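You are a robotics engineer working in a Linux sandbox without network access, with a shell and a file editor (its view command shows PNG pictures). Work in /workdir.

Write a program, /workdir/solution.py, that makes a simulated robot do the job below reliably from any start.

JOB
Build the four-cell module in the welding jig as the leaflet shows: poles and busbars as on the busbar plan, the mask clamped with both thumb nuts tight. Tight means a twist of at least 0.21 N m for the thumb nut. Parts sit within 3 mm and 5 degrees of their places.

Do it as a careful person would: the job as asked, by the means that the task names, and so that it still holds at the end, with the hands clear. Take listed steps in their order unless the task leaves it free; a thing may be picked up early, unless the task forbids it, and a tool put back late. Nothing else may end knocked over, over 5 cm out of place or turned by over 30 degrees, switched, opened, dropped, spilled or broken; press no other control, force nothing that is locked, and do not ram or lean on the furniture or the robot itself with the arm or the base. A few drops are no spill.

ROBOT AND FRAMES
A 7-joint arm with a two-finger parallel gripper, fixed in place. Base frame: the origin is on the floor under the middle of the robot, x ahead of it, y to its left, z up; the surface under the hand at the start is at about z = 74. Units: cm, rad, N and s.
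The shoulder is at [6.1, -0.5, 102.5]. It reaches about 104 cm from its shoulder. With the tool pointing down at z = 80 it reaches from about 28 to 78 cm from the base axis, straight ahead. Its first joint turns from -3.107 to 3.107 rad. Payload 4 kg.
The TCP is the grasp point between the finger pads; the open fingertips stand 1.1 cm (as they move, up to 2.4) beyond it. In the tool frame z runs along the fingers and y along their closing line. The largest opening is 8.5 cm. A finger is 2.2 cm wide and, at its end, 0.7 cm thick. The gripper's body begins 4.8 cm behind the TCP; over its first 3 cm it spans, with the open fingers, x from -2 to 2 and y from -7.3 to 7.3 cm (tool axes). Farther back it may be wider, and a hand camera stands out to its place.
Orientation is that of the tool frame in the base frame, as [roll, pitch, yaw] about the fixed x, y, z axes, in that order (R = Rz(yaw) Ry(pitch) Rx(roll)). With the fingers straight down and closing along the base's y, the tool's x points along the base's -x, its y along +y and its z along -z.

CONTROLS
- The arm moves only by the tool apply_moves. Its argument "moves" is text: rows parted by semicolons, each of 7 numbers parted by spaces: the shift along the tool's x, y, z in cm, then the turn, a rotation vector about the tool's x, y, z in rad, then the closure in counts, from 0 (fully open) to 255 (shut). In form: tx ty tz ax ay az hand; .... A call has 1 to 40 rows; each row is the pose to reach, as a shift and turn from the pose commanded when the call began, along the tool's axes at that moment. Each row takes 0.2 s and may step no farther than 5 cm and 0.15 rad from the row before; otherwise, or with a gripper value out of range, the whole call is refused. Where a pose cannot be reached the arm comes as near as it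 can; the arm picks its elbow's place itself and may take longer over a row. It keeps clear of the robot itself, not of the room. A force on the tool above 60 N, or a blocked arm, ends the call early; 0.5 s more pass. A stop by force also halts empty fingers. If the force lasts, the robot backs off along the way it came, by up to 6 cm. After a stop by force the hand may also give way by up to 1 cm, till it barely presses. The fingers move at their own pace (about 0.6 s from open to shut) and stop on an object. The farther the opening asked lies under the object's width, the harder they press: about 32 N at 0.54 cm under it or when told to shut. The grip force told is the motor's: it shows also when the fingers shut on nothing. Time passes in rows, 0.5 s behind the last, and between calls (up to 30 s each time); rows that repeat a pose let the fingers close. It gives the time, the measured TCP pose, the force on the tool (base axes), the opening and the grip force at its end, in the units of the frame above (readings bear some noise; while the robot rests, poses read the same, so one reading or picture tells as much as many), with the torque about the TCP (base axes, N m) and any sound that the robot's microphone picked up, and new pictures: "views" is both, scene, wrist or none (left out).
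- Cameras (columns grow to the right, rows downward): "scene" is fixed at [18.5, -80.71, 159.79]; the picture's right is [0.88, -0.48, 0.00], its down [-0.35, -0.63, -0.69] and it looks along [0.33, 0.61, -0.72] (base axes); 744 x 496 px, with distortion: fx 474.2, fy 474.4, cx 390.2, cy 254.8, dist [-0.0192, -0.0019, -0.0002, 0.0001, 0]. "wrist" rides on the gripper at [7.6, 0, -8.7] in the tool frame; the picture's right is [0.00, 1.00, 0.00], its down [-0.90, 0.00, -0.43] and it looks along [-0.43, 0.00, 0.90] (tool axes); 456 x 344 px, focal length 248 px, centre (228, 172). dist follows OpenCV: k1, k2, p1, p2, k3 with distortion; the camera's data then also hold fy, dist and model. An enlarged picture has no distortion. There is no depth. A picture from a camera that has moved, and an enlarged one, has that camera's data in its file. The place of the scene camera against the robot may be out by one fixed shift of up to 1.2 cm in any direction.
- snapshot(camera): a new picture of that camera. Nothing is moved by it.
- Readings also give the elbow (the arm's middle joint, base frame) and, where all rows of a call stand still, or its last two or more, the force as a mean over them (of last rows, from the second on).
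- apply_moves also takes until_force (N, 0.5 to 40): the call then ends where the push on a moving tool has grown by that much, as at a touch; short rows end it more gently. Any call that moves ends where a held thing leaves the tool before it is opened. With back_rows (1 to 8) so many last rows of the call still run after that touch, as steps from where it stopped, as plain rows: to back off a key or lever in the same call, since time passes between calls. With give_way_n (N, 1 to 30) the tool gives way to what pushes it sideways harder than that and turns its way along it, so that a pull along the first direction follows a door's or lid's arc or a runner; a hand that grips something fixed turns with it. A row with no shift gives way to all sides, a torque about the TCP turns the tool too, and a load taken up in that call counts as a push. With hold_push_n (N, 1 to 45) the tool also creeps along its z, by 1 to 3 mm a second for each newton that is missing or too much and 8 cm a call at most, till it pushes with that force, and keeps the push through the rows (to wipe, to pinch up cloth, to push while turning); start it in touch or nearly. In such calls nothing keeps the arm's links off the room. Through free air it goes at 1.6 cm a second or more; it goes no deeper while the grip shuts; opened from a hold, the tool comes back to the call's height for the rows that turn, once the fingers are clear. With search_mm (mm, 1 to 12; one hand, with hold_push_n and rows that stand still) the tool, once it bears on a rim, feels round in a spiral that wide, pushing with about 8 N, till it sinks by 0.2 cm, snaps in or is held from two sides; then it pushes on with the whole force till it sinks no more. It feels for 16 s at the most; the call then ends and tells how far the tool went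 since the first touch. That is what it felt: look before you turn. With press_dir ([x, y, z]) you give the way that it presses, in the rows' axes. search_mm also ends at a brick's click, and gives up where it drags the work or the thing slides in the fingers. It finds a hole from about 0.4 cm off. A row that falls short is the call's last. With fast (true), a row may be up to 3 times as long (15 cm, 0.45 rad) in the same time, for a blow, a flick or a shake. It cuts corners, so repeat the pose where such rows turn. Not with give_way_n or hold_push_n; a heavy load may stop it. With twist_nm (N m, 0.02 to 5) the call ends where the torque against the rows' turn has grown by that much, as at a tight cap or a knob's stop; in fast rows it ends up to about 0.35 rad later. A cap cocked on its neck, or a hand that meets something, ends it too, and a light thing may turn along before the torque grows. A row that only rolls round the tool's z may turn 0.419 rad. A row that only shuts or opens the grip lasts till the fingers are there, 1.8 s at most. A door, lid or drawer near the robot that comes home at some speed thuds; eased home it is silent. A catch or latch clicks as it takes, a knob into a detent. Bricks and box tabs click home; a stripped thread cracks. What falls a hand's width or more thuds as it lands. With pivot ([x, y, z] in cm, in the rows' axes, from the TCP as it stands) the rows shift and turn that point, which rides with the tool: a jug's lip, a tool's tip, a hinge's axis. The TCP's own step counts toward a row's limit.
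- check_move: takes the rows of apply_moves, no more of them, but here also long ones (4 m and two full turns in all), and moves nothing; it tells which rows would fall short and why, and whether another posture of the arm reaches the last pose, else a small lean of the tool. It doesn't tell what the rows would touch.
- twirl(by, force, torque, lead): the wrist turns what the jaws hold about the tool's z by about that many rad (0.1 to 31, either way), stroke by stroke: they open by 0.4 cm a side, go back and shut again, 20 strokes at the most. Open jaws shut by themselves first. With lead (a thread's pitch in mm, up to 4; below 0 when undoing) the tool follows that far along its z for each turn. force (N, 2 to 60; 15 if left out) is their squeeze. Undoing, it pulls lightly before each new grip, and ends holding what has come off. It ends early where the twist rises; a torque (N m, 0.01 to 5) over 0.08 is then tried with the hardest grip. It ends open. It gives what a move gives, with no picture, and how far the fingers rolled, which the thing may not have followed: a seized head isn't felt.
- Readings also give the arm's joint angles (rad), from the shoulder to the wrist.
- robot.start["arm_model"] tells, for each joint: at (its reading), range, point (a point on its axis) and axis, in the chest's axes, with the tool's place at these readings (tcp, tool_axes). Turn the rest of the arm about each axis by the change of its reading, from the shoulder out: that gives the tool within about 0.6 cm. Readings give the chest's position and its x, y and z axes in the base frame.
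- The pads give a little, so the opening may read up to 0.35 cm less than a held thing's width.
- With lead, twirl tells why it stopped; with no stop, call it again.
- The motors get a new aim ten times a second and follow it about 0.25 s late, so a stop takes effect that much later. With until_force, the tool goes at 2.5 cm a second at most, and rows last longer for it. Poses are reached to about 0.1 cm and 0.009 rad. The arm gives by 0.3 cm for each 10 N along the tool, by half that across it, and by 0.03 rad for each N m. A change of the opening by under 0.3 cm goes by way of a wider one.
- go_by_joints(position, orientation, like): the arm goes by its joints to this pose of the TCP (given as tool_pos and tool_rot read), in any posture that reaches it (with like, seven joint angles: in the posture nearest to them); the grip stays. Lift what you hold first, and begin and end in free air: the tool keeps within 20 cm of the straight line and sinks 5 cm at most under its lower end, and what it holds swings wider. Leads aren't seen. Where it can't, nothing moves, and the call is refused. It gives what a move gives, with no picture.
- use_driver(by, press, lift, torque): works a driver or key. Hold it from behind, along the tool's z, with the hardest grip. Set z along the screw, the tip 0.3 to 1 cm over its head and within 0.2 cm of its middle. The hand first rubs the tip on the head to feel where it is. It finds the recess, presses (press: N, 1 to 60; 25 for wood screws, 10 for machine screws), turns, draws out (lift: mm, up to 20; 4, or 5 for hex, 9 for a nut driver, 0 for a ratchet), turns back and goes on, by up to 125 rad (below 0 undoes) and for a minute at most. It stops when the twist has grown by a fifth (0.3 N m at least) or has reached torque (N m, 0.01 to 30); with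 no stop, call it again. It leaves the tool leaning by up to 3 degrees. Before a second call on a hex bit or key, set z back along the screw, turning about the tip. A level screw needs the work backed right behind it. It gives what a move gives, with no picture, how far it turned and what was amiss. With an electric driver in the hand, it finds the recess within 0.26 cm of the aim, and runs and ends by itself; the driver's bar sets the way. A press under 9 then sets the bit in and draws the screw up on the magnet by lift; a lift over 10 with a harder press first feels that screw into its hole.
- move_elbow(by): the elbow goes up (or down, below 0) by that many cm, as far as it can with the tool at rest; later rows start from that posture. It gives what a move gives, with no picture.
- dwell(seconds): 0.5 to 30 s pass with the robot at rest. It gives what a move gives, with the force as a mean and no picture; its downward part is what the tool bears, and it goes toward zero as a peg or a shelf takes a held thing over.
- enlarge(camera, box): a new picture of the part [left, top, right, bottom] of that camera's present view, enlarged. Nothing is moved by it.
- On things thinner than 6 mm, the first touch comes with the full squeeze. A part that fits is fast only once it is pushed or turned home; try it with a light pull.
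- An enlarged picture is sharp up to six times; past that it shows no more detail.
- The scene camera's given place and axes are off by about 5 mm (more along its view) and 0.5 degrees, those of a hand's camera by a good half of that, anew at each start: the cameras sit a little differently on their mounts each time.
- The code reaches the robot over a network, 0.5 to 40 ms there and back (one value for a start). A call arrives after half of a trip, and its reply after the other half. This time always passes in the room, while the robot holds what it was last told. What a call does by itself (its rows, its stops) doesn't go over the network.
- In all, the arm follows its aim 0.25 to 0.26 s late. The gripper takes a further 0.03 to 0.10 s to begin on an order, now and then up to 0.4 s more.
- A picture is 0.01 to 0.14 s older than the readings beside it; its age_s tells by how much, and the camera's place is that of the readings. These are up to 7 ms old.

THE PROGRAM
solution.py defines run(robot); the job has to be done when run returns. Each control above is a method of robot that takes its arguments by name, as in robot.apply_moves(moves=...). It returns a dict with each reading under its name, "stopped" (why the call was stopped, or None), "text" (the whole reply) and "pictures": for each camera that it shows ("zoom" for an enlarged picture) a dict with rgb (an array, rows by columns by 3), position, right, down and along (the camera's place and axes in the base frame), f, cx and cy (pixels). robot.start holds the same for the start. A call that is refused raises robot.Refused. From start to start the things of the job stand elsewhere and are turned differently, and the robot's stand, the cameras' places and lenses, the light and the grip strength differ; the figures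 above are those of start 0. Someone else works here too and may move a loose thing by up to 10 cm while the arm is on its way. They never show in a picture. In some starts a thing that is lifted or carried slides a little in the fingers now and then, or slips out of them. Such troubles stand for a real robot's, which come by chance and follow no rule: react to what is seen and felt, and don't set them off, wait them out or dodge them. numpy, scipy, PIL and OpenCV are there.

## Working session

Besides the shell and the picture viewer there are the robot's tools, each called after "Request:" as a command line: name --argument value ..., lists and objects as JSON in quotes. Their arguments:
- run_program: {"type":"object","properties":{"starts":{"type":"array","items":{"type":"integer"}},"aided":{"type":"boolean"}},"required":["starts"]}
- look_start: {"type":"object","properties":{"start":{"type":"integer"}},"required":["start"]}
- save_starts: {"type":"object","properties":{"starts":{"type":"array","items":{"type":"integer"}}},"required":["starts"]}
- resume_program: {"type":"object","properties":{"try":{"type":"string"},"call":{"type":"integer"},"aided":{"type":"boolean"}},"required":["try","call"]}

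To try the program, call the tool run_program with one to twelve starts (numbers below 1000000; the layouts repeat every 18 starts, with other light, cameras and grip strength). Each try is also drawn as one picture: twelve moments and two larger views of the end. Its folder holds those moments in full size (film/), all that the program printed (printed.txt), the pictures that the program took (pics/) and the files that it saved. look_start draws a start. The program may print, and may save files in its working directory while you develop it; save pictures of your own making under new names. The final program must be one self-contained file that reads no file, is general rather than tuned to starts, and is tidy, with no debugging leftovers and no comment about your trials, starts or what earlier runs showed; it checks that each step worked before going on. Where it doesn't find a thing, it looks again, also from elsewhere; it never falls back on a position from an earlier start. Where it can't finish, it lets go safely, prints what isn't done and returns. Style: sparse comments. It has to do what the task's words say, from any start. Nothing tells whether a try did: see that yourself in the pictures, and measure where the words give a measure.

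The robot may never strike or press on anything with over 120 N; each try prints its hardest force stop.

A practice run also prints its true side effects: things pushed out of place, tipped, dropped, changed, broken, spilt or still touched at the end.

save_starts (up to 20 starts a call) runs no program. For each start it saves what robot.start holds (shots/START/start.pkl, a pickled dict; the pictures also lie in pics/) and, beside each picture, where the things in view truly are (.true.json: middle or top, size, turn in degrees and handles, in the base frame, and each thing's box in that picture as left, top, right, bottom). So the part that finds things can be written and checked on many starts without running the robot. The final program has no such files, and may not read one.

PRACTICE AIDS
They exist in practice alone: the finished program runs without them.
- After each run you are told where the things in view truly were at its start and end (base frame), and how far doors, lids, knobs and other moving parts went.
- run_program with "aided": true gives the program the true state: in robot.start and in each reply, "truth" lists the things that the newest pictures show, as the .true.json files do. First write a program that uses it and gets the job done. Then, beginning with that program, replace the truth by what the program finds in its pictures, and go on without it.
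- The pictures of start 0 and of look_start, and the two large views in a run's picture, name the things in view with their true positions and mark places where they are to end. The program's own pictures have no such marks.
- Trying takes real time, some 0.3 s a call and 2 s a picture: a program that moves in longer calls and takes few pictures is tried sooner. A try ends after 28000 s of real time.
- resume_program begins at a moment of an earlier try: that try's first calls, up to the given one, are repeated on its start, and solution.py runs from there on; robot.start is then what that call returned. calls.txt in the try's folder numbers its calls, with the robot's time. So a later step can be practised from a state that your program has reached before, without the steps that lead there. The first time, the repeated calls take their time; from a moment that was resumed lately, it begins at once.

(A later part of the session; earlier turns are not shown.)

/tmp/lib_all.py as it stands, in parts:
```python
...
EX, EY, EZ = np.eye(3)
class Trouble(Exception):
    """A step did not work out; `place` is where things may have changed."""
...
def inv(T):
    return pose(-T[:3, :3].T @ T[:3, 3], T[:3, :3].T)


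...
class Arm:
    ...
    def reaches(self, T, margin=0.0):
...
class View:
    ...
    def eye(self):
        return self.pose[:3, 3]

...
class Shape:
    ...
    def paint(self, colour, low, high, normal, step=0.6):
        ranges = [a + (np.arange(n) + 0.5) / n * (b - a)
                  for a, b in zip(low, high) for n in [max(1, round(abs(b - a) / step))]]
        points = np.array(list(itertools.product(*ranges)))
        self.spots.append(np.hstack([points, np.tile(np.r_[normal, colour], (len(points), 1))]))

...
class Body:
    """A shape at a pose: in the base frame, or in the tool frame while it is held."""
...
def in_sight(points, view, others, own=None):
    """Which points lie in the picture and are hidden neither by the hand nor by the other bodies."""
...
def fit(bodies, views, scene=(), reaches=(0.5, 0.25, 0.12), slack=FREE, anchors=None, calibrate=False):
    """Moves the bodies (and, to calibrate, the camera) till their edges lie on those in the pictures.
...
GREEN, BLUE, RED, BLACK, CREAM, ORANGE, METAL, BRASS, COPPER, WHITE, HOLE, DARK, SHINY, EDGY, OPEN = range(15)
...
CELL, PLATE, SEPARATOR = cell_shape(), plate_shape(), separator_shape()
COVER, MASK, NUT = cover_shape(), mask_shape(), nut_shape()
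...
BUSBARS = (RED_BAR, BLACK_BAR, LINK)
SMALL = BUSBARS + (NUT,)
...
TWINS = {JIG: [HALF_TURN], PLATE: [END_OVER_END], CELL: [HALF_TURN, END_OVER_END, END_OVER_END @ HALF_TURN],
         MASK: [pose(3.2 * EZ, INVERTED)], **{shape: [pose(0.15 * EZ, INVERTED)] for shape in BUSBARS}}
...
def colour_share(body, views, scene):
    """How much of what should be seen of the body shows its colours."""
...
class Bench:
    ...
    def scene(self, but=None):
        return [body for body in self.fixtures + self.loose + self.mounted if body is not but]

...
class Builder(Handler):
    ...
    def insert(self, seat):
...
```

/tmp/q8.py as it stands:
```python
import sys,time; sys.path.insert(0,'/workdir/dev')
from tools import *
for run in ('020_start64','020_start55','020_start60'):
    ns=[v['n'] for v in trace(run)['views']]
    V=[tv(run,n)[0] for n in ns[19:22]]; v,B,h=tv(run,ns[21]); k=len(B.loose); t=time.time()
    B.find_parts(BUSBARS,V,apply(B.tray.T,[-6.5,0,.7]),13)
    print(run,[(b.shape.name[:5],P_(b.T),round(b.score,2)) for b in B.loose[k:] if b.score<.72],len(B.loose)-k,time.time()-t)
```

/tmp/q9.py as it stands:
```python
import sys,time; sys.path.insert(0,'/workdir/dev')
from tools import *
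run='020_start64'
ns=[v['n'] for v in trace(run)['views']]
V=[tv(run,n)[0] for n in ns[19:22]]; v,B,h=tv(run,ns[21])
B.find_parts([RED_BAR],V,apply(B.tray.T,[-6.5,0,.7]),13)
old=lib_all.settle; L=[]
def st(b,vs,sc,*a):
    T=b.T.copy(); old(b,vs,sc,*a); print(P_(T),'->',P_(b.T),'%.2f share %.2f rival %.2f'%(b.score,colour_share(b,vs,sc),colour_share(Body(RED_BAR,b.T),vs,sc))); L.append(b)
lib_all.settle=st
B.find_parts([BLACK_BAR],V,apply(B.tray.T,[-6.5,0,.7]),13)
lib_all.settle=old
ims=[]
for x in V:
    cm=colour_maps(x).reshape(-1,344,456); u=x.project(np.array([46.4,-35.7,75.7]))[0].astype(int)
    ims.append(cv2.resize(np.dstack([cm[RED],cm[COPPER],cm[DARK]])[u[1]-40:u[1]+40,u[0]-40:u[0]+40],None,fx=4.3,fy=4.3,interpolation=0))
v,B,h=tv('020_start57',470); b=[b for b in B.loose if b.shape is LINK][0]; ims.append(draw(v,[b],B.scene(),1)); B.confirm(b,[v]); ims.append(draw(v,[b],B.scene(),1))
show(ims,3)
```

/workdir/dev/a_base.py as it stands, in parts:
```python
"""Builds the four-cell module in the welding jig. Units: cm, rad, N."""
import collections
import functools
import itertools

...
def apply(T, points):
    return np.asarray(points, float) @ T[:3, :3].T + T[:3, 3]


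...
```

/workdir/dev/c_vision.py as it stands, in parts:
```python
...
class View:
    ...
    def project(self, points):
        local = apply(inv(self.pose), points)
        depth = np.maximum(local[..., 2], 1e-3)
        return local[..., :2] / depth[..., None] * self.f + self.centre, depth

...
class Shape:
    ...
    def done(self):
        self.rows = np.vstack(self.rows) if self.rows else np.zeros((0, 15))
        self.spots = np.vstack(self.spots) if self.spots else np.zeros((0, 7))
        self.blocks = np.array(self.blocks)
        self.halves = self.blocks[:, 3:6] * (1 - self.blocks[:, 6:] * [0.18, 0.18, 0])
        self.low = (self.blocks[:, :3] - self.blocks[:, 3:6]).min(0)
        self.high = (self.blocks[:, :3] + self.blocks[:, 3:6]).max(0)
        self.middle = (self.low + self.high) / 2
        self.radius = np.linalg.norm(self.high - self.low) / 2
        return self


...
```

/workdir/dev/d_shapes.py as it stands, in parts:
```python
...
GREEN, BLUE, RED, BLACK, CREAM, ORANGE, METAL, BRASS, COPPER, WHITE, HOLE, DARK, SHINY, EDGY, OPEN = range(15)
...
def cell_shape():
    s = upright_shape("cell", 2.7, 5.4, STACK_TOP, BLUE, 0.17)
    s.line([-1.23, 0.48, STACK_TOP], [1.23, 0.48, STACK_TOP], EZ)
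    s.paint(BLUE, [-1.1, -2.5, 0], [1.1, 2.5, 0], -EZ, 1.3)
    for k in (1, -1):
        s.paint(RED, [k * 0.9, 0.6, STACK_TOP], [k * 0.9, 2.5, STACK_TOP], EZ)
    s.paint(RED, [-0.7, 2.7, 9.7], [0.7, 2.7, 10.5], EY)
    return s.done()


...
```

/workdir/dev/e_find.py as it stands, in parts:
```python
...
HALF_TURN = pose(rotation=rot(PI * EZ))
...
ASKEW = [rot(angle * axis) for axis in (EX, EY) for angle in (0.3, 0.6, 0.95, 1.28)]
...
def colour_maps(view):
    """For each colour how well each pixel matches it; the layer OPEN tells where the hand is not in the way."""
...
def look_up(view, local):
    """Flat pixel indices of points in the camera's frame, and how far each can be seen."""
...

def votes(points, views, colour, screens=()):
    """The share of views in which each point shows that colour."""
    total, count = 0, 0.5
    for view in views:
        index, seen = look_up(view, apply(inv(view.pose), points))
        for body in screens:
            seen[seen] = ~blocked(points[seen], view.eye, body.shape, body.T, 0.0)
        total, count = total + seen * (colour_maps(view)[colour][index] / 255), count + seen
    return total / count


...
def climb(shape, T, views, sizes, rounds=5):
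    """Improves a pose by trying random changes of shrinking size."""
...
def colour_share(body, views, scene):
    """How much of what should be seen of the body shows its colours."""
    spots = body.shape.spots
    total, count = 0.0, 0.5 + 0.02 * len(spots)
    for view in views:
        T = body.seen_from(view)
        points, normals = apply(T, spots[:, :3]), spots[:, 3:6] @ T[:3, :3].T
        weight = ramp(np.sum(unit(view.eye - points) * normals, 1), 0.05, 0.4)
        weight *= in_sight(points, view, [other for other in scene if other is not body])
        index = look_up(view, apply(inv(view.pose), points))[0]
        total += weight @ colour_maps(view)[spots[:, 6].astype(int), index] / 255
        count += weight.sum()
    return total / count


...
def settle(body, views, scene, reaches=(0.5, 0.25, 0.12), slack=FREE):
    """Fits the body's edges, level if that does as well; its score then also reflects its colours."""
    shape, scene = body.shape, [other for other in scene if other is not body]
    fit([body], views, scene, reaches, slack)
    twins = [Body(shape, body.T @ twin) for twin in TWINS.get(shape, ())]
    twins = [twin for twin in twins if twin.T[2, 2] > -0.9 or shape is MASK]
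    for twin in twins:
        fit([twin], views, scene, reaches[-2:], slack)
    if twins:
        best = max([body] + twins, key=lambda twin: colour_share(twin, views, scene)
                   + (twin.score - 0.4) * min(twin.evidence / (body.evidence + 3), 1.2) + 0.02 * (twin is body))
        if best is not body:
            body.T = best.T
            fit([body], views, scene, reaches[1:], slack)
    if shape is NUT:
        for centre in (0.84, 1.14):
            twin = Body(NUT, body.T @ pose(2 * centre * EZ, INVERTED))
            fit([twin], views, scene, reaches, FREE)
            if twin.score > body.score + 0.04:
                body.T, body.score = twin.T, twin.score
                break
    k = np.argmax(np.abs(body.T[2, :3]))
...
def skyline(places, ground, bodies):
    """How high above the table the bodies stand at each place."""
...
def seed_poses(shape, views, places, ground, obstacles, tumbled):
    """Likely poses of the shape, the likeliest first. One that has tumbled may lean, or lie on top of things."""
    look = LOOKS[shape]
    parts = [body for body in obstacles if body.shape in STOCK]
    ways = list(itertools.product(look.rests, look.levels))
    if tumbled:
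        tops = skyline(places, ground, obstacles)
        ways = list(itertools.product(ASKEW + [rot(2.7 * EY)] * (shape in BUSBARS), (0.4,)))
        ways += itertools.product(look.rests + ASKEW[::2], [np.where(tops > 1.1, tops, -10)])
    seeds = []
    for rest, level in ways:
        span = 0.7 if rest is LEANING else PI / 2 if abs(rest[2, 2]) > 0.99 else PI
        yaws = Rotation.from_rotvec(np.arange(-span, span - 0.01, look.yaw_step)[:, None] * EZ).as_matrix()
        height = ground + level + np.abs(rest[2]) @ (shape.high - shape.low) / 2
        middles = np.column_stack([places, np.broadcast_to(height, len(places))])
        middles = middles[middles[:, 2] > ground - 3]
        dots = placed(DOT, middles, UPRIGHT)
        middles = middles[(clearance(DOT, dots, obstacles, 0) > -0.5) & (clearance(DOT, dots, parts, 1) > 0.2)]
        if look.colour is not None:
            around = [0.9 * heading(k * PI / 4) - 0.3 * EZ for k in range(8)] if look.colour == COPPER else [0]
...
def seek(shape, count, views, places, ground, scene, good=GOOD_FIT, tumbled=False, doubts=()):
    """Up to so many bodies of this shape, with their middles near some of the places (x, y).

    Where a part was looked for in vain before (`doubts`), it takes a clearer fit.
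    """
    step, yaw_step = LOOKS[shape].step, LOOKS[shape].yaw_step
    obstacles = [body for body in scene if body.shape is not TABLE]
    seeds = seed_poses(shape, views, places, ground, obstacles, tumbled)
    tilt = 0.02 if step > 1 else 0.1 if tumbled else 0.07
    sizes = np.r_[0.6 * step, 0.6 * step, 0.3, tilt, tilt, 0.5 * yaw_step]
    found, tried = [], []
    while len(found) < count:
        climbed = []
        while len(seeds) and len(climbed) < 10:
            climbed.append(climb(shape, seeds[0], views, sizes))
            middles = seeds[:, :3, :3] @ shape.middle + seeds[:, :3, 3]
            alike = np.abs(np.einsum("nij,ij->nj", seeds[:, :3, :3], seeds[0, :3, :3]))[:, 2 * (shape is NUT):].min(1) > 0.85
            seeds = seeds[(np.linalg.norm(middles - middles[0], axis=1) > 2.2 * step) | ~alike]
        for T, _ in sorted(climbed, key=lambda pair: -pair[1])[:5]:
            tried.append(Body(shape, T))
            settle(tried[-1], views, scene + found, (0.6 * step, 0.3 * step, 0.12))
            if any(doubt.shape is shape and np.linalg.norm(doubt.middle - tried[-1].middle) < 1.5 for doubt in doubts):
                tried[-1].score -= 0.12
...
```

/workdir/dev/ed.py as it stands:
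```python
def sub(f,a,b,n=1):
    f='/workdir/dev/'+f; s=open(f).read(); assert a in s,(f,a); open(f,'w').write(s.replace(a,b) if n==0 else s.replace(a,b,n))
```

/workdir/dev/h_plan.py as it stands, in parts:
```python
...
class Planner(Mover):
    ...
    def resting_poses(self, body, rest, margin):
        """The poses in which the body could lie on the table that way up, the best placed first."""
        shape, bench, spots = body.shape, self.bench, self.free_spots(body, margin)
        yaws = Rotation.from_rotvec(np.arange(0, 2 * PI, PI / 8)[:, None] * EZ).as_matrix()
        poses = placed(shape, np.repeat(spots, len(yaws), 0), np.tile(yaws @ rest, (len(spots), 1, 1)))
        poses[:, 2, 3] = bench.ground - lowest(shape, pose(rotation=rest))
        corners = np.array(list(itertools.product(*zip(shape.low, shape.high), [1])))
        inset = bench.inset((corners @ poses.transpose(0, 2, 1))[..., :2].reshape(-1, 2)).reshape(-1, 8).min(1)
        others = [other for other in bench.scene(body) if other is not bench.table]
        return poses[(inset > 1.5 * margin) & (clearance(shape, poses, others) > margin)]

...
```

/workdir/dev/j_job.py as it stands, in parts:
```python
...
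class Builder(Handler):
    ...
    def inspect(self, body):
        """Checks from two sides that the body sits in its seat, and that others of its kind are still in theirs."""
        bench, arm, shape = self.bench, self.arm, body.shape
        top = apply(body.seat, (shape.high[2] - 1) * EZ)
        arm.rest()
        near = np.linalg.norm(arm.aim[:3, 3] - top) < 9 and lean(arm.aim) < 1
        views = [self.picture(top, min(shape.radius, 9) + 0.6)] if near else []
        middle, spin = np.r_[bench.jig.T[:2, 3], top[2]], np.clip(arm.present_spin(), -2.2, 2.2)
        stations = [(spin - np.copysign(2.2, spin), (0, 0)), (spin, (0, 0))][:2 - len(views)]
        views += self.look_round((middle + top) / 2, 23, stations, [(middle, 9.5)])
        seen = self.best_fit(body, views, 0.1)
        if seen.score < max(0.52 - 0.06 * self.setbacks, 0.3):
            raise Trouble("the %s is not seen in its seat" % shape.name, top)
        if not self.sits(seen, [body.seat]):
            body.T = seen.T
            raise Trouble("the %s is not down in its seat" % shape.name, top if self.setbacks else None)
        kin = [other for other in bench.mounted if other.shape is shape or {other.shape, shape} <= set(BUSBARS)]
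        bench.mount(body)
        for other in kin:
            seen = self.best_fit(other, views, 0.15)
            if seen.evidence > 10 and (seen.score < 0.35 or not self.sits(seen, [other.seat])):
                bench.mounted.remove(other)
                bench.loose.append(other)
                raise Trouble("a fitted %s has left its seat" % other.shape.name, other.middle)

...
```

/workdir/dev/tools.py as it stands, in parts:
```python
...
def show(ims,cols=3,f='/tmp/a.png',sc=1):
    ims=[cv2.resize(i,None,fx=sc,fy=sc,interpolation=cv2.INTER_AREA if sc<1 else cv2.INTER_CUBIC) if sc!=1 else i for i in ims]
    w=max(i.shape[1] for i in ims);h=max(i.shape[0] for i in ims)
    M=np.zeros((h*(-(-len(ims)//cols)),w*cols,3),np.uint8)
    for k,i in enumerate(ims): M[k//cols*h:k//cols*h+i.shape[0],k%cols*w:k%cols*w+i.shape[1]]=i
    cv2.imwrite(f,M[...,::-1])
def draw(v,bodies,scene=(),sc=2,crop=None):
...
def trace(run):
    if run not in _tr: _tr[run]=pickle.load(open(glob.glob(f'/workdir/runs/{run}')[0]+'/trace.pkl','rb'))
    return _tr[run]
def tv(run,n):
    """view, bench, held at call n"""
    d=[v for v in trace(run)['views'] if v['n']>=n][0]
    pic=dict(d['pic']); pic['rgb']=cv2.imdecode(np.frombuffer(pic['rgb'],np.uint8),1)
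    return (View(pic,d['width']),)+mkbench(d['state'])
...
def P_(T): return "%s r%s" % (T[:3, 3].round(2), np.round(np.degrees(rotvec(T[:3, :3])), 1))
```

```bash
cd /workdir/dev; export OMP_NUM_THREADS=1; cat > /tmp/q10.py <<'E'
import sys,time; sys.path.insert(0,'/workdir/dev')
from tools import *
for run in ('020_start64','020_start60'):
    ns=[v['n'] for v in trace(run)['views']]
    V=[tv(run,n)[0] for n in ns[19:22]]; v,B,h=tv(run,ns[21])
    print(run,[(b.shape.name,P_(b.T),round(b.score,2)) for b in B.loose if b.shape in (COVER,MASK,NUT)], P_(B.tray.T))
E
python3 /tmp/q10.py; python3 /tmp/q9.py; cat x_dev.py
```

```text
020_start64 [('cover', '[ 59.45 -36.46  75.78] r[ 0.  -0.  89.9]', np.float64(0.65)), ('mask', '[ 73.   -35.57  74.41] r[ -3.8   5.8 -67.1]', np.float64(0.79)), ('thumb nut', '[ 57.38 -57.69  73.98] r[ -0.    0.  -63.4]', np.float64(0.67)), ('thumb nut', '[ 41.89 -20.04  73.98] r[-0.   0.  49.7]', np.float64(0.66))] [ 57.46 -36.43  74.78] r[-0.  -0.   0.1]
020_start60 [('cover', '[ 54.49 -36.53  75.77] r[ 0.  -0.  90.1]', np.float64(0.67)), ('mask', '[ 69.51 -13.87  73.97] r[ -0.    0.  -80.2]', np.float64(0.73)), ('thumb nut', '[ 39.47 -59.35  73.97] r[-0.   0.  55.1]', np.float64(0.76)), ('thumb nut', '[ 33.91 -36.34  73.97] r[ -0.    0.  110.8]', np.float64(0.69))] [ 52.47 -36.53  74.77] r[-0.   0.   0.2]
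[ 61.59 -30.58  76.84] r[43.4 46.1 78.3] -> [ 61.61 -30.34  76.75] r[43.6 45.8 79.8] 0.22 share 0.83 rival 0.47
[ 59.72 -28.32  76.47] r[   0.6  -82.2 -160. ] -> [ 59.89 -28.09  75.81] r[  -5.   -92.7 -144.8] 0.20 share 0.88 rival 0.46
[ 61.94 -31.47  76.51] r[41.7 43.4 80.1] -> [ 61.96 -31.45  76.44] r[42.2 47.9 75.4] 0.17 share 0.82 rival 0.46
[ 62.06 -33.09  76.3 ] r[41.9 43.3 80.6] -> [ 61.93 -33.02  76.46] r[44.9 47.1 78.3] 0.20 share 0.83 rival 0.44
[ 58.88 -28.31  76.45] r[   1.6  -80.3 -160.1] -> [ 58.86 -28.25  76.2 ] r[   0.6  -87.8 -154.9] 0.22 share 0.82 rival 0.49


# ================= development tracing (not part of the final program)
import time as _time, pickle as _pickle, traceback as _tb
np.set_printoptions(suppress=True, precision=2, linewidth=200)
_log = open("trace.txt", "w")
_st = dict(n=0, pic=0, depth=0, t=0.0)
def LOG(*a):
    print("%6.1f #%d" % (_st["t"], _st["n"]), " " * _st["depth"], *a, file=_log, flush=True)
def _p(T):
    return "%s r%s" % (T[:3, 3], np.round(np.degrees(rotvec(T[:3, :3])), 1))
_init = Arm.__init__
def _ai(s, robot):
    _st["start"] = dict(arm_model=robot.start["arm_model"], f=robot.start["pictures"]["wrist"]["f"]); _init(s, robot)
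Arm.__init__ = _ai
_send = Arm.send
def _as(s, poses, grips=None, **o):
    r = _send(s, poses, grips, **o)
    if not r and not s.reply["stopped"]:
        LOG("SHORT", len(poses), _p(poses[-1]), "got", _p(s.measured()), s.reply["joint angles"], " | ".join(l for l in s.reply["text"].split("\n") if not l.startswith(("t:", "tool_", "ft_", "moment", "width", "grasp_f", "joint an", "chest"))))
    return r
Arm.send = _as
class _Robot:
    def __init__(s, r): s.r, s.start, s.Refused = r, r.start, r.Refused
    def __getattr__(s, name):
        def call(**k):
            _st["n"] += 1
            r = getattr(s.r, name)(**k)
            _st["t"] = r.get("t", _st["t"])
            if name in ("snapshot", "enlarge"):
                _st["pic"] += 1
            else:
                opts = {a: b for a, b in k.items() if a != "moves"}
                if r.get("stopped") or "heard" in r["text"] or "reach" in r["text"] or name not in ("apply_moves", "dwell") or (opts and name != "dwell" and np.linalg.norm(r.get("ft_force", 0)) > 7):
                    txt = r["text"] if name not in ("apply_moves", "dwell") or (r.get("stopped") and not opts) or "reach" in r["text"] or "heard" in r["text"] else (r["stopped"] or "")[:90]
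                    txt = " | ".join(l for l in txt.split("\n") if not l.startswith(("t:", "tool_", "ft_", "moment", "width", "grasp_f", "joint an", "elbow", "chest")))
                    LOG(name, opts, np.array(r.get("tool_pos", 0)), "F", np.array(r.get("ft_force", 0)), "w", r.get("width"), txt)
            return r
        return call
_views = []
def _wrap(cls, name, after=None, quiet=False):
    old = getattr(cls, name)
    def new(self, *a, **k):
        if not quiet: LOG(name, *[x.shape.name + _p(x.T) if isinstance(x, Body) else x.name if isinstance(x, Shape) else "" for x in a])
        _st["depth"] += not quiet
        t = _time.process_time()
        try:
            r = old(self, *a, **k)
        except Trouble as e:
            if not getattr(e, "seen", 0): LOG("TROUBLE", name, e); e.seen = 1
            raise
        finally:
            _st["depth"] -= not quiet
        if after: after(self, r, *a)
        if quiet and _time.process_time() - t > 4: LOG(name, "cpu %.0f" % (_time.process_time() - t))
        return r
    setattr(cls, name, new)
def _b(b): return (b.shape.name, b.T.copy(), b.held, b.score, getattr(b, "width", 0))
def _state(m):
    B = m.bench
    return dict(fix=View.fix, gain=View.gain, border=B.border, fixtures=[_b(b) for b in B.fixtures], loose=[_b(b) for b in B.loose],
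                mounted=[_b(b) for b in B.mounted], held=m.held and _b(m.held), aim=m.arm.aim, grip=m.arm.grip)
def _keep(m, v, *a):
    c = v.reported
    _views.append(dict(n=_st["n"], pic=dict(rgb=cv2.imencode(".jpg", v.rgb, [cv2.IMWRITE_JPEG_QUALITY, 97, cv2.IMWRITE_JPEG_SAMPLING_FACTOR, cv2.IMWRITE_JPEG_SAMPLING_FACTOR_444])[1].tobytes(), f=v.f, cx=v.centre[0] + .5, cy=v.centre[1] + .5, position=c[:3, 3], along=c[:3, 2], down=c[:3, 1]), width=v.opening, state=_state(m)))
_states = {}
def _mark(m, *a): _states[_st["n"]] = _state(m)
_wrap(Mover, "picture", _keep, True)
def _stock(m, r):
    LOG("fix", _p(View.fix), "ground", m.bench.ground)
    for b in m.bench.scene(): LOG("  ", b.shape.name, _p(b.T), "%.2f" % b.score)
_wrap(Mover, "take_stock", _stock)
_wrap(Bench, "find_parts", None, True)
_seek = seek
def seek(shape, count, views, places, *a):
    t = _time.process_time(); r = _seek(shape, count, views, places, *a)
    if _st["n"] > 50 or len(r) < count: LOG("seek", shape.name, count, len(places), "tumbled" * bool(a[3:4] and a[3]), [_p(b.T) + " %.2f" % b.score for b in r], "cpu %.0f" % (_time.process_time() - t))
    return r
_wrap(Planner, "plan", lambda m, r, body, *a: LOG("plan final", r[2], "open %.1f/%.1f run %.1f lean %.2f/%.2f spin %.2f merit %.2f" % (r[0].opening, r[0].grip.width, r[0].run, lean(body.T @ r[0].grip.T), lean(r[1] @ r[0].grip.T), m.arm.spin(body.T @ r[0].grip.T), r[0].merit), "to", _p(r[1])), True)
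_wrap(Bench, "confirm", lambda m, r, body, *a: LOG("confirm", body.shape.name, r, _p(body.T), "%.2f" % body.score), True)
def _hold(m, v, *a):
    P = inv(m.bench.jig.T) @ v.tool @ m.held.T
    LOG("hold", m.held.T[:3, 3], "pitch %.1f" % np.degrees(np.arctan2(m.held.T[0, 2], -m.held.T[2, 2])), "%.2f" % m.held.score, "jig", P[:3, 3], "up", np.degrees(P[:2, 2]), "yaw %.1f" % np.degrees(np.arctan2(P[1, 0], P[0, 0])), "w", m.arm.width, "F", m.arm.force)
_wrap(Handler, "measure_hold", _hold, True)
for _n in ("take", "set_down", "put_aside", "lay_over"): _wrap(Handler, _n, _mark)
for _n in ("look_again", "search_table"): _wrap(Mover, _n, _mark)
_wrap(Handler, "let_go", lambda m, b, *a: LOG("left at", _p(inv(m.bench.jig.T) @ b.T)), True)
_wrap(Builder, "nut_gap", lambda m, r, nut, seat: LOG("nut gap %.2f score %.2f" % (r, nut.score), "tool", (inv(seat) @ m.arm.measured())[:3, 3]), True)
_wrap(Builder, "give_way", lambda m, r: LOG("give way", r), True)
for _n in ("hover", "insert", "run_down", "clamp", "reach_for"): _wrap(Builder, _n, _mark)
_wrap(Builder, "lower", lambda m, r, seat, *a: LOG("lowered to %.2f" % m.height(seat)), True)
_wrap(Builder, "best_fit", lambda m, b, body, views, favour: LOG("inspect" if favour < 0.13 else "recheck", b.shape.name, _p(inv(body.seat) @ b.T), "%.2f ev %.0f views %d" % (b.score, b.evidence, len(views))), True)
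_wrap(Builder, "inspect", None, True)
_wrap(Builder, "recover", None)
_wrap(Builder, "make_way", None)
_unt = Mover.untwist
def _u(m):
    LOG("UNTWIST", m.arm.reply["joint angles"]); _unt(m); LOG("untwisted", m.arm.reply["joint angles"])
Mover.untwist = _u
_mount = Builder.do_step
def _f(m, *a):
    _mark(m); LOG("STEP", a[0], STEPS[a[0]][0].name, m.arm.reply["joint angles"])
    try: return _mount(m, *a)
    except Trouble as e:
        if not getattr(e, "seen", 0): LOG("TROUBLE mount", e); e.seen = 1
        raise
Builder.do_step = _f
_run = run
def run(robot):
    t = _time.time()
    try:
        _run(_Robot(robot))
    except Exception:
        LOG(_tb.format_exc()); print(_tb.format_exc()[-300:])
    finally:
        LOG("END real %.0f cpu %.0f" % (_time.time() - t, _time.process_time()))
        _pickle.dump(dict(views=_views, states=_states, start=_st.get("start")), open("trace.pkl", "wb"))
```

```bash
cd /workdir/dev; export OMP_NUM_THREADS=1; python3 - <<'E'
from ed import sub
sub('e_find.py','''        ways += itertools.product(look.rests + ASKEW[::2], [np.where(tops > 1.1, tops, -10)])
    seeds = []''','''        ways += itertools.product(look.rests + ASKEW[::2], [np.where(tops > 1.1, tops, -10)])
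    elif shape in SMALL:
        places = places[skyline(places, ground, [body for body in parts if body.shape is COVER]) == 0]
    seeds = []''')
sub('e_find.py','''    twins = [twin for twin in twins if twin.T[2, 2] > -0.9 or shape is MASK]''','''    twins = [twin for twin in twins if twin.T[2, 2] > (-0.3 if shape in BUSBARS else -0.9) or shape is MASK]''')
E
python3 /tmp/q8.py; python3 /tmp/q9.py
```

```text
020_start64 [('link ', '[ 51.65 -29.56  75.68] r[ 68.8 -70.  -70. ]', np.float64(0.67))] 4 6.387872695922852
020_start55 [('red e', '[ 48.46 -33.96  75.75] r[  0.    0.  -90.3]', np.float64(0.69)), ('black', '[ 48.45 -41.47  75.75] r[ 0.  -0.  90.1]', np.float64(0.58)), ('link ', '[ 52.02 -33.92  75.32] r[ 30.8 -33.7 -84.6]', np.float64(0.69))] 5 6.731418609619141
020_start60 [('link ', '[ 46.59 -28.74  75.67] r[-73.3 -62.7  62.7]', np.float64(0.69))] 4 7.482733249664307
[ 59.72 -28.32  76.47] r[   0.6  -82.2 -160. ] -> [ 59.89 -28.09  75.81] r[  -5.   -92.7 -144.8] 0.20 share 0.88 rival 0.46
[ 61.94 -31.47  76.51] r[41.7 43.4 80.1] -> [ 61.96 -31.45  76.44] r[42.2 47.9 75.4] 0.17 share 0.82 rival 0.46
[ 62.06 -33.09  76.3 ] r[41.9 43.3 80.6] -> [ 61.93 -33.02  76.46] r[44.9 47.1 78.3] 0.20 share 0.83 rival 0.44
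[ 56.92 -33.04  76.28] r[ 70.  -71.1 -67.8] -> [ 57.21 -32.85  76.11] r[ 80.1 -83.3 -57.2] 0.24 share 0.81 rival 0.59
[ 58.88 -28.31  76.45] r[   1.6  -80.3 -160.1] -> [ 58.86 -28.25  76.2 ] r[   0.6  -87.8 -154.9] 0.22 share 0.82 rival 0.49
```

```bash
cd /workdir/dev; export OMP_NUM_THREADS=1; python3 - <<'E'
from ed import sub
sub('e_find.py','''    elif shape in SMALL:
        places = places[skyline(places, ground, [body for body in parts if body.shape is COVER]) == 0]
''','')
sub('a_base.py','import collections\n','import collections\nimport copy\n')
sub('c_vision.py','''        self.middle = (self.low + self.high) / 2
''','''        self.middle = (self.low + self.high) / 2
        self.corners = np.array(list(itertools.product(*zip(self.low, self.high))))
''')
sub('h_plan.py','''        corners = np.array(list(itertools.product(*zip(shape.low, shape.high), [1])))
        inset = bench.inset((corners @ poses.transpose(0, 2, 1))[..., :2].reshape(-1, 2)).reshape(-1, 8).min(1)
''','''        corners = shape.corners @ poses[:, :2, :3].transpose(0, 2, 1) + poses[:, None, :2, 3]
        inset = bench.inset(corners.reshape(-1, 2)).reshape(-1, 8).min(1)
''')
sub('e_find.py','''def votes(points''','''def without(view, bodies):
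    """A copy of the view in which the pixels that these bodies account for do not count."""
    rest, maps = copy.copy(view), colour_maps(view).copy()
    for body in bodies:
        pixels, depth = view.project(apply(body.T, body.shape.corners))
        if depth.min() > 3:
            cv2.fillConvexPoly(maps[OPEN].reshape(view.size[::-1]), cv2.convexHull(np.round(pixels).astype(np.int32)), 0)
    rest.cache = {**view.cache, "colours": maps}
    return rest


def votes(points''')
sub('e_find.py','''    seeds = seed_poses(shape, views, places, ground, obstacles, tumbled)
''','''    decoys = [body for body in scene if body.shape in (COVER, MASK) and shape in SMALL and not tumbled]
    plain = [without(view, decoys) for view in views] if decoys else views
    seeds = seed_poses(shape, plain, places, ground, obstacles, tumbled)
''')
sub('e_find.py','climbed.append(climb(shape, seeds[0], views, sizes))','climbed.append(climb(shape, seeds[0], plain, sizes))')
E
python3 /tmp/q8.py; python3 /tmp/q9.py; ls /workdir/runs/*/trace.pkl
```

```text
020_start64 [('black', '[ 46.74 -35.75  75.68] r[-72.2 -64.6  64.6]', np.float64(0.54)), ('link ', '[ 51.65 -29.56  75.68] r[ 68.8 -70.  -70. ]', np.float64(0.67))] 5 7.06405782699585
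020_start55 [('red e', '[ 48.46 -33.96  75.75] r[  0.    0.  -90.3]', np.float64(0.69)), ('black', '[ 48.45 -41.47  75.75] r[ 0.  -0.  90.1]', np.float64(0.58)), ('link ', '[ 52.02 -33.92  75.32] r[ 30.8 -33.7 -84.6]', np.float64(0.69))] 5 7.005386114120483
020_start60 [('black', '[ 41.89 -34.97  74.77] r[ 0.  -0.  86.1]', np.float64(0.63)), ('link ', '[ 46.59 -28.74  75.67] r[-73.3 -62.7  62.7]', np.float64(0.69))] 5 7.144148588180542
[ 46.72 -35.73  75.43] r[ 64.4 -71.7 -75.5] -> [ 46.78 -35.74  75.03] r[ 65.7 -74.6 -74.6] 0.51 share 0.79 rival 0.57
[ 46.58 -35.76  75.46] r[81.2 69.4 62.3] -> [ 46.78 -35.74  74.98] r[-72.5 -64.1  64.1] 0.52 share 0.79 rival 0.57
[ 46.73 -35.64  76.06] r[77.6 62.4 65.3] -> [ 46.74 -35.75  75.68] r[-72.2 -64.6  64.6] 0.54 share 0.71 rival 0.49
[ 61.98 -33.98  75.38] r[74.1 71.6 69.2] -> [ 61.89 -34.28  75.27] r[76.2 76.5 64.1] 0.51 share 0.92 rival 0.55
[ 61.99 -36.04  75.34] r[72.3 71.7 66.2] -> [ 62.27 -36.17  74.74] r[72.2 72.4 66.7] 0.30 share 0.57 rival 0.19
/workdir/runs/014_start13/trace.pkl
/workdir/runs/014_start2/trace.pkl
/workdir/runs/014_start7/trace.pkl
/workdir/runs/015_start13/trace.pkl
/workdir/runs/015_start3/trace.pkl
/workdir/runs/015_start7/trace.pkl
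/workdir/runs/016_start7/trace.pkl
/workdir/runs/017_start15/trace.pkl
/workdir/runs/018_start36/trace.pkl
/workdir/runs/018_start37/trace.pkl
/workdir/runs/018_start38/trace.pkl
/workdir/runs/018_start40/trace.pkl
/workdir/runs/018_start41/trace.pkl
/workdir/runs/018_start42/trace.pkl
/workdir/runs/018_start43/trace.pkl
/workdir/runs/018_start44/trace.pkl
/workdir/runs/018_start45/trace.pkl
/workdir/runs/018_start47/trace.pkl
/workdir/runs/018_start48/trace.pkl
/workdir/runs/018_start51/trace.pkl
/workdir/runs/019_start43/trace.pkl
/workdir/runs/020_start55/trace.pkl
/workdir/runs/020_start57/trace.pkl
/workdir/runs/020_start58/trace.pkl
/workdir/runs/020_start60/trace.pkl
/workdir/runs/020_start61/trace.pkl
/workdir/runs/020_start64/trace.pkl
/workdir/runs/020_start66/trace.pkl
/workdir/runs/020_start67/trace.pkl
/workdir/runs/020_start70/trace.pkl
/workdir/runs/020_start71/trace.pkl
/workdir/runs/021_start73/trace.pkl
/workdir/runs/022_start73/trace.pkl
/workdir/runs/023_start7/trace.pkl
/workdir/runs/023_start9/trace.pkl
/workdir/runs/024_start7/trace.pkl
```

```bash
cd /workdir/dev; export OMP_NUM_THREADS=1; python3 - <<'E'
from ed import sub
sub('e_find.py','''        weight *= in_sight(points, view, [other for other in scene if other is not body])
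        index = look_up(view, apply(inv(view.pose), points))[0]
''','''        index, seen = look_up(view, apply(inv(view.pose), points))
        weight *= seen & in_sight(points, view, [other for other in scene if other is not body])
''')
sub('e_find.py','''    plain = [without(view, decoys) for view in views] if decoys else views
    seeds = seed_poses(shape, plain, places''','''    views = [without(view, decoys) for view in views] if decoys else views
    seeds = seed_poses(shape, views, places''')
sub('e_find.py','climb(shape, seeds[0], plain, sizes)','climb(shape, seeds[0], views, sizes)')
sub('e_find.py','''        pixels, depth = view.project(apply(body.T, body.shape.corners))''','''        pixels, depth = view.project(apply(body.T, body.shape.corners + 0.1 * np.sign(body.shape.corners - body.shape.middle)))''')
E
python3 /tmp/q8.py; python3 /tmp/q9.py; cat reg.py; timeout 550 python3 reg.py 020_57 020_64 020_60 2>&1 | tail -30
```

```text
020_start64 [('black', '[ 46.74 -35.75  75.68] r[-72.2 -64.6  64.6]', np.float64(0.54)), ('link ', '[ 51.65 -29.56  75.68] r[ 68.8 -70.  -70. ]', np.float64(0.67))] 5 6.265550136566162
020_start55 [('red e', '[ 48.46 -33.96  75.75] r[  0.    0.  -90.3]', np.float64(0.69)), ('black', '[ 48.45 -41.47  75.75] r[  0.    0.  -89.9]', np.float64(0.59)), ('link ', '[ 52.02 -33.92  75.32] r[ 30.8 -33.7 -84.6]', np.float64(0.69))] 5 4.965752363204956
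020_start60 [('black', '[ 41.89 -34.97  74.77] r[ 0.  -0.  86.1]', np.float64(0.63)), ('link ', '[ 46.59 -28.74  75.67] r[-73.3 -62.7  62.7]', np.float64(0.69))] 5 4.982089281082153
[ 46.72 -35.73  75.43] r[ 64.4 -71.7 -75.5] -> [ 46.78 -35.74  75.03] r[ 65.7 -74.6 -74.6] 0.51 share 0.79 rival 0.57
[ 46.58 -35.76  75.46] r[81.2 69.4 62.3] -> [ 46.78 -35.74  74.98] r[-72.5 -64.1  64.1] 0.52 share 0.79 rival 0.57
[ 46.78 -35.74  75.91] r[ 62.5 -70.6 -75.6] -> [ 46.59 -35.73  75.68] r[-66.2  73.9 -73.9] 0.51 share 0.70 rival 0.44
[ 46.73 -35.64  76.06] r[77.6 62.4 65.3] -> [ 46.74 -35.75  75.68] r[-72.2 -64.6  64.6] 0.54 share 0.71 rival 0.49
[ 49.25 -28.96  75.38] r[69.1 69.2 70.5] -> [ 49.35 -28.97  75.06] r[67.7 71.7 71.7] 0.34 share 0.69 rival 0.37
"""reg.py RUN.. : re-runs the logged single-view confirms"""
import sys,re,time; sys.path.insert(0,'/workdir/dev')
from tools import *
for run in sys.argv[1:]:
    run=run.replace('_','_start'); ns=[v['n'] for v in trace(run)['views']]; seen=set(); D=[]; look=False
    for l in open(f'/workdir/runs/{run}/trace.txt'):
        if 'look_again' in l or 'search_table' in l: look=True
        if ' take ' in l: look=False
        g=re.match(r'\s*\S+ #(\d+)\s+confirm ([a-z ]+) (True|False) \[([^\]]*)\] r\[([^\]]*)\] (\S+)',l)
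        if not g or look or int(g[1]) in seen: continue
        n=int(g[1]); seen.add(n); v,B,h=tv(run,n); T=pose(np.array(g[4].split(),float),rot(np.radians(np.array(g[5].split(),float))))
        b=min([b for b in B.loose if b.shape.name==g[2]],key=lambda b:np.linalg.norm(b.middle-apply(T,b.shape.middle)))
        ok=B.confirm(b,[v]); d=gap(b.T,T); D.append(b.score-float(g[6]))
        if str(ok)!=g[3] or d[0]>.25 or d[1]>.1 or D[-1]<-.06: print(run,n,g[2],g[3],ok,P_(T),'->',P_(b.T),g[6],'%.2f'%b.score)
    print(run,len(D),np.mean(D).round(3))
020_start57 47 -0.0
020_start64 217 cell True True [53.44 11.8  76.63] r[ 48.2 -88.7  54. ] -> [53.37 11.84 76.71] r[ 94.8  51.6 -78. ] 0.75 0.77
020_start64 450 link busbar True True [ 53.51 -43.94  75.65] r[-0.6  1.4 90. ] -> [ 53.52 -44.    75.78] r[-0.   0.  89.9] 0.82 0.74
020_start64 479 link busbar False True [ 51.67 -29.55  75.68] r[ 68.8 -70.  -70. ] -> [ 51.7  -29.56  75.68] r[ 68.8 -70.1 -70.1] 0.52 0.78
020_start64 56 0.025
020_start60 90 end plate True True [55.86 44.19 75.17] r[ 4.6 89.9 -4.6] -> [66.87 43.1  75.26] r[-125.1    5.8  122.8] 0.70 0.54
020_start60 320 cell True True [47.08 37.23 74.95] r[-94.2 -46.5 -95.4] -> [47.1  37.2  74.75] r[-40.8  81.8  42.7] 0.69 0.75
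020_start60 384 cell True True [40.67 42.63 76.49] r[ 78.1 -53.4 -53.5] -> [40.66 42.57 76.51] r[-59.1 -84.7  85. ] 0.73 0.78
020_start60 562 link busbar True True [68.87  5.14 74.87] r[  41.7 -100.9 -100.9] -> [68.77  5.25 74.87] r[  41.8 -100.8 -100.8] 0.64 0.57
020_start60 626 black end busbar True True [ 41.9  -34.95  74.77] r[ 0.   0.  85.9] -> [ 41.9  -34.95  74.77] r[-0.  -0.  85.9] 0.76 0.70
020_start60 65 0.002
```

```bash
cd /workdir/dev; export OMP_NUM_THREADS=1; cat > /tmp/q11.py <<'E'
import sys,time; sys.path.insert(0,'/workdir/dev')
from tools import *
ims=[]
for run,n,p in (('020_start60',90,[61,43.6,75]),('020_start60',320,[47,37,75]),('020_start60',384,[40.6,42.6,76]),('020_start64',217,[53,11.8,76])):
    v,B,h=tv(run,n)
    b=min([b for b in B.loose if b.shape in (CELL,PLATE)],key=lambda b:min(np.linalg.norm(b.middle-p),np.linalg.norm(b.T[:3,3]-p)))
    print(run,n,b.shape.name,P_(b.T))
    sc=B.scene(b); sl=np.array([0.5, 0.5, 0.15, 0.06, 0.06, 0.1])
    b0=Body(b.shape,b.T.copy()); fit([b0],[v],sc,slack=sl)
    for tw in [np.eye(4)]+TWINS[b.shape]:
        t=Body(b.shape,b0.T@tw); fit([t],[v],sc,(.25,.12),sl); print('   ',P_(t.T),'%.2f ev %.0f share %.2f'%(t.score,t.evidence,colour_share(t,[v],sc)), '%.3f'%(colour_share(t,[v],sc)+(t.score-.4)*min(t.evidence/(b0.evidence+3),1.2)))
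    ims.append(draw(v,[b0],sc,1))
show(ims,2)
E
python3 /tmp/q11.py; grep -n -A3 " #90 " ../runs/020_start60/trace.txt | cut -c1-170 | head; grep -A8 " #320 " ../runs/020_start60/trace.txt | cut -c1-170 | head -12;  grep -A8 " #384 " ../runs/020_start60/trace.txt | cut -c1-170 | head -12; grep -A8 " #217 " ../runs/020_start64/trace.txt | cut -c1-170 | head -12
```

```text
020_start60 90 end plate [55.86 44.28 75.17] r[ 4.6 89.9 -4.6]
    [55.85 44.26 75.24] r[ 5.9 90.6 -3.4] 0.73 ev 32 share 0.71 1.110
    [66.85 43.06 75.19] r[-124.3    5.9  123.7] 0.84 ev 37 share 0.55 1.071
020_start60 320 cell [47.07 37.22 75.02] r[-92.9 -46.8 -96.1]
    [47.08 37.21 74.87] r[-94.3 -46.8 -95.3] 0.79 ev 63 share 0.89 1.263
    [47.08 37.21 74.87] r[-40.8  82.3  42.6] 0.79 ev 63 share 0.88 1.258
    [53.61 46.05 75.2 ] r[ 43.4 -83.5  41.4] 0.76 ev 31 share 0.87 1.035
    [53.61 46.05 75.2 ] r[ 95.9  49.8 -94.2] 0.76 ev 31 share 0.87 1.035
020_start60 384 cell [40.79 42.68 76.67] r[ 78.  -53.5 -53.5]
    [40.65 42.59 76.51] r[ 78.2 -54.  -52.9] 0.91 ev 70 share 0.75 1.240
    [40.65 42.59 76.51] r[-58.6 -84.8  84.6] 0.91 ev 70 share 0.73 1.218
    [30.39 38.61 76.42] r[-78.   52.8 -54.1] 0.77 ev 80 share 0.39 0.794
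    [30.39 38.61 76.42] r[57.1 84.3 84.4] 0.77 ev 80 share 0.34 0.743
020_start64 217 cell [53.51 11.73 76.62] r[ 48.5 -89.1  53.7]
    [53.4  11.83 76.68] r[ 48.4 -88.9  54. ] 0.85 ev 30 share 0.82 1.228
    [53.4  11.83 76.68] r[ 94.8  51.6 -78.3] 0.85 ev 30 share 0.82 1.228
    [48.78  1.91 75.54] r[-80.  -58.5 -96.6] 0.62 ev 42 share 0.63 0.896
    [48.8   1.89 75.54] r[-51.3  70.5  46.2] 0.63 ev 42 share 0.63 0.906
63: 258.0 #90   confirm end plate True [55.86 44.19 75.17] r[ 4.6 89.9 -4.6] 0.70
64- 258.0 #91   confirm cell True [47.05 37.14 75.32] r[-95.3 -47.8 -95.3] 0.62
65- 258.0 #91   plan final False open 8.5/6.4 run 4.2 lean 0.23/0.23 spin -0.89 merit 1.88 to [41.5  -9.5  75.17] r[ 69.3  69.3 -69.3]
66- 258.0 #91   plan cpu 82
 657.9 #320   confirm cell True [47.08 37.23 74.95] r[-94.2 -46.5 -95.4] 0.69
 657.9 #320   plan final False open 7.6/5.4 run 4.3 lean 0.18/0.20 spin 0.17 merit 2.54 to [47.5  44.5  75.32] r[ -0. -90.  -0.]
 663.1 #324   confirm cell True [47.17 37.14 75.32] r[-94.8 -48.3 -94.8] 0.67
 663.1 #324   confirm cell True [47.06 37.16 75.28] r[-96.3 -48.8 -94.5] 0.72
 669.1 #327  set_down 
 676.3 #330   hold [-5.54  0.01  2.35] pitch 79.0 0.78 jig [-8.38 50.36  4.24] up [-57.29   0.42] yaw 157.4 w 5.4 F [ 0.2  0.4 -3.7]
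 680.8 #332   apply_moves {'until_force': 3} [41.64 44.44 76.4 ] F [ 0.3  0.5 -1.8] w 5.4 stopped in row 9: the force on the tool changed by as much as was asked; the com
 684.1 #334   left at [-8.43 50.5  -0.03] r[  0.2 -90.2   0.1]
 684.1 #334  take cell[47.53 44.47 75.35] r[  0.2 -90.1   0.1] 
 684.1 #334   plan final False open 7.6/5.4 run 5.7 lean 0.79/0.79 spin 0.58 merit 1.93 to [41.5  44.5  73.97] r[  0.    0.  -67.5]
 773.4 #384   confirm cell True [40.67 42.63 76.49] r[ 78.1 -53.4 -53.5] 0.73
 773.4 #384   confirm cell True [40.72 42.66 76.62] r[ 78.9 -54.  -53.2] 0.76
 779.9 #387  set_down 
 781.8 #388   apply_moves {} [36.04 40.99 95.97] F [-0.3  1.2  0.9] w 0.0 joints allow a turn about the tool's z of: [3.142, -4.363] | stopped in row 7: the held thing le
 781.8 #388   TROUBLE set_down the cell slipped out of the fingers
 781.8 #388  recover 
 781.8 #388   look_again 
 801.0 #401    seek cell 1 517  ['[40.99 42.71 76.67] r[ 78.2 -53.1 -53.1] 0.65'] cpu 3
 801.0 #401  STEP 8 cell [0.572, 0.449, -0.6, 1.616, 0.305, 1.065, 1.89]
 801.0 #401  plan final False open 4.9/2.7 run 5.1 lean 0.00/0.00 spin 2.59 merit 2.98 to [47.5  44.5  76.67] r[ 69.3 -69.3 -69.3]
 406.9 #217   confirm cell True [53.44 11.8  76.63] r[ 48.2 -88.7  54. ] 0.75
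 406.9 #217   confirm cell True [53.51 11.77 76.69] r[ 48.3 -89.1  53.9] 0.76
 413.5 #220  set_down 
 419.7 #223   hold [ 5.31  0.   -0.18] pitch -100.5 0.87 jig [-8.55 50.37  3.97] up [-57.29  -0.  ] yaw 11.3 w 5.39 F [ 0.  -0.4 -2.4]
 424.0 #225   apply_moves {'until_force': 3} [47.18 44.56 76.26] F [ 0.1 -0.2 -2.8] w 5.39 stopped in row 6: the force on the tool changed by as much as was asked; the co
 427.2 #227   left at [-8.53 50.53  0.26] r[ -0.1 -90.    0.1]
 427.2 #227  take cell[52.44 44.56 75.34] r[ -0.1 -90.    0.1] 
 427.2 #227   plan final False open 7.6/5.4 run 5.7 lean 0.79/0.79 spin 0.66 merit 1.92 to [46.5  44.5  73.98] r[  0.    0.  -67.5]
 427.2 #227   plan cpu 4
 439.4 #230   confirm cell True [52.43 44.74 75.27] r[  0.9 -90.3   0.3] 0.78
```

View /tmp/a.png

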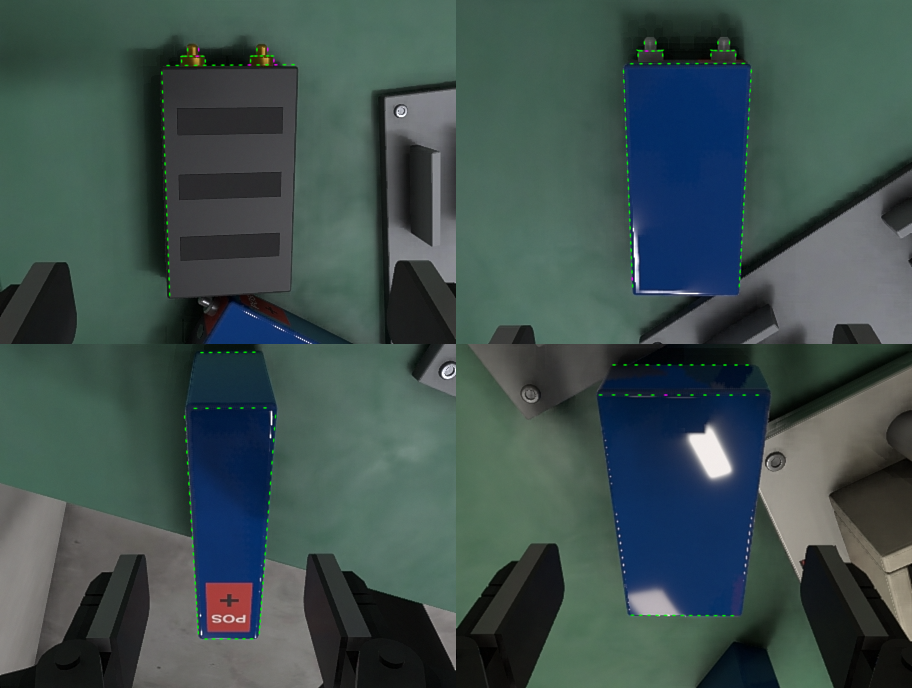

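```bash
cd /workdir/dev; export OMP_NUM_THREADS=1; python3 - <<'E'
from ed import sub
sub('e_find.py','''    for twin in twins:
        fit([twin], views, scene, reaches[-2:], slack)
    if twins:
        best = max([body] + twins, key=lambda twin: colour_share(twin, views, scene)
                   + (twin.score - 0.4) * min(twin.evidence / (body.evidence + 3), 1.2) + 0.02 * (twin is body))
''','''    if twins:
        for twin in [body] + twins:
            fit([twin], views, scene, reaches[-2:], slack)
        best = max([body] + twins, key=lambda twin: colour_share(twin, views, scene) + 0.02 * (twin is body)
                   + 0.6 * (twin.score - 0.4) * min(twin.evidence / (body.evidence + 3), 1.2))
''')
sub('d_shapes.py','s.paint(RED, [-0.7, 2.7, 9.7], [0.7, 2.7, 10.5], EY)','s.paint(RED, [-0.7, 2.7, 9.7], [0.7, 2.7, 10.5], EY, 0.5)')
sub('j_job.py','''            raise Trouble("the %s is not down in its seat" % shape.name, top if self.setbacks else None)
''','''            raise Trouble("the %s is not down in its seat" % shape.name, top if self.setbacks else None)
        right, wrong = (colour_share(Body(shape, T), views, bench.scene(body)) for T in (seen.T, seen.T @ HALF_TURN))
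        if shape is CELL and wrong > right + 0.03:
            body.T = seen.T @ HALF_TURN
            raise Trouble("the cell's poles are the wrong way round")
''')
E
timeout 550 python3 reg.py 020_64 020_60 020_58 2>&1 | tail -30 & 
cat > /tmp/q12.py <<'E'
import sys,time,re; sys.path.insert(0,'/workdir/dev')
from tools import *
for run in ('020_start55','020_start57','020_start58','020_start61','020_start66','020_start67','020_start70','020_start71'):
    ns=[v['n'] for v in trace(run)['views']]; out=[]
    for l in open(f'/workdir/runs/{run}/trace.txt'):
        g=re.match(r'\s*\S+ #(\d+)\s+inspect cell',l)
        if not g: continue
        n=int(g[1]); k=ns.index(n); V=[tv(run,m)[0] for m in ns[k-1:k+1]]; v,B,h=tv(run,n); b=B.loose[-1]
        out.append('%.2f/%.2f'%tuple(colour_share(Body(CELL,T),V,B.scene(b)) for T in (b.T,b.T@HALF_TURN)))
    print(run,out)
E
python3 /tmp/q12.py; wait
```

```text
020_start55 ['0.00/0.00', '0.00/0.00', '0.00/0.00', '0.00/0.00']
020_start57 ['0.00/0.00', '0.00/0.00', '0.00/0.00', '0.00/0.00']
020_start58 ['0.00/0.00', '0.00/0.00', '0.00/0.00', '0.04/0.05']
020_start61 ['0.00/0.00', '0.00/0.00', '0.00/0.00', '0.00/0.00']
020_start66 ['0.00/0.00', '0.00/0.00', '0.00/0.00', '0.00/0.00']
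020_start67 ['0.00/0.00', '0.00/0.00', '0.00/0.00', '0.03/0.04']
020_start70 ['0.00/0.00', '0.00/0.00', '0.00/0.00', '0.00/0.00']
020_start71 ['0.00/0.00', '0.00/0.00', '0.00/0.00', '0.00/0.00']
020_start64 450 link busbar True True [ 53.51 -43.94  75.65] r[-0.6  1.4 90. ] -> [ 53.52 -44.    75.78] r[-0.   0.  89.9] 0.82 0.74
020_start64 479 link busbar False True [ 51.67 -29.55  75.68] r[ 68.8 -70.  -70. ] -> [ 51.7  -29.56  75.68] r[ 68.8 -70.1 -70.1] 0.52 0.78
020_start64 56 0.025
020_start60 90 end plate True True [55.86 44.19 75.17] r[ 4.6 89.9 -4.6] -> [55.87 44.23 75.17] r[ 4.6 89.9 -4.6] 0.70 0.61
020_start60 404 cell True True [40.97 42.73 76.67] r[ 78.2 -53.  -53. ] -> [40.97 42.73 76.67] r[-57.5 -85.   85. ] 0.75 0.72
020_start60 421 cell True True [47.69 44.44 76.54] r[ 68.9 -69.5 -69.3] -> [47.76 44.44 76.5 ] r[ 69.  -69.7 -69.2] 0.74 0.68
020_start60 626 black end busbar True True [ 41.9  -34.95  74.77] r[ 0.   0.  85.9] -> [ 41.9  -34.95  74.77] r[-0.  -0.  85.9] 0.76 0.70
020_start60 65 0.006
020_start58 271 cell True True [47.78 38.29 74.98] r[ 52.1 -78.3  52.7] -> [43.57 28.14 75.03] r[-85.6 -57.2 -85.5] 0.84 0.82
020_start58 275 cell True True [47.87 38.47 75.31] r[ 52.3 -78.5  52.3] -> [43.54 28.35 75.31] r[-52.1  78.6  52.1] 0.70 0.70
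020_start58 48 -0.003
```

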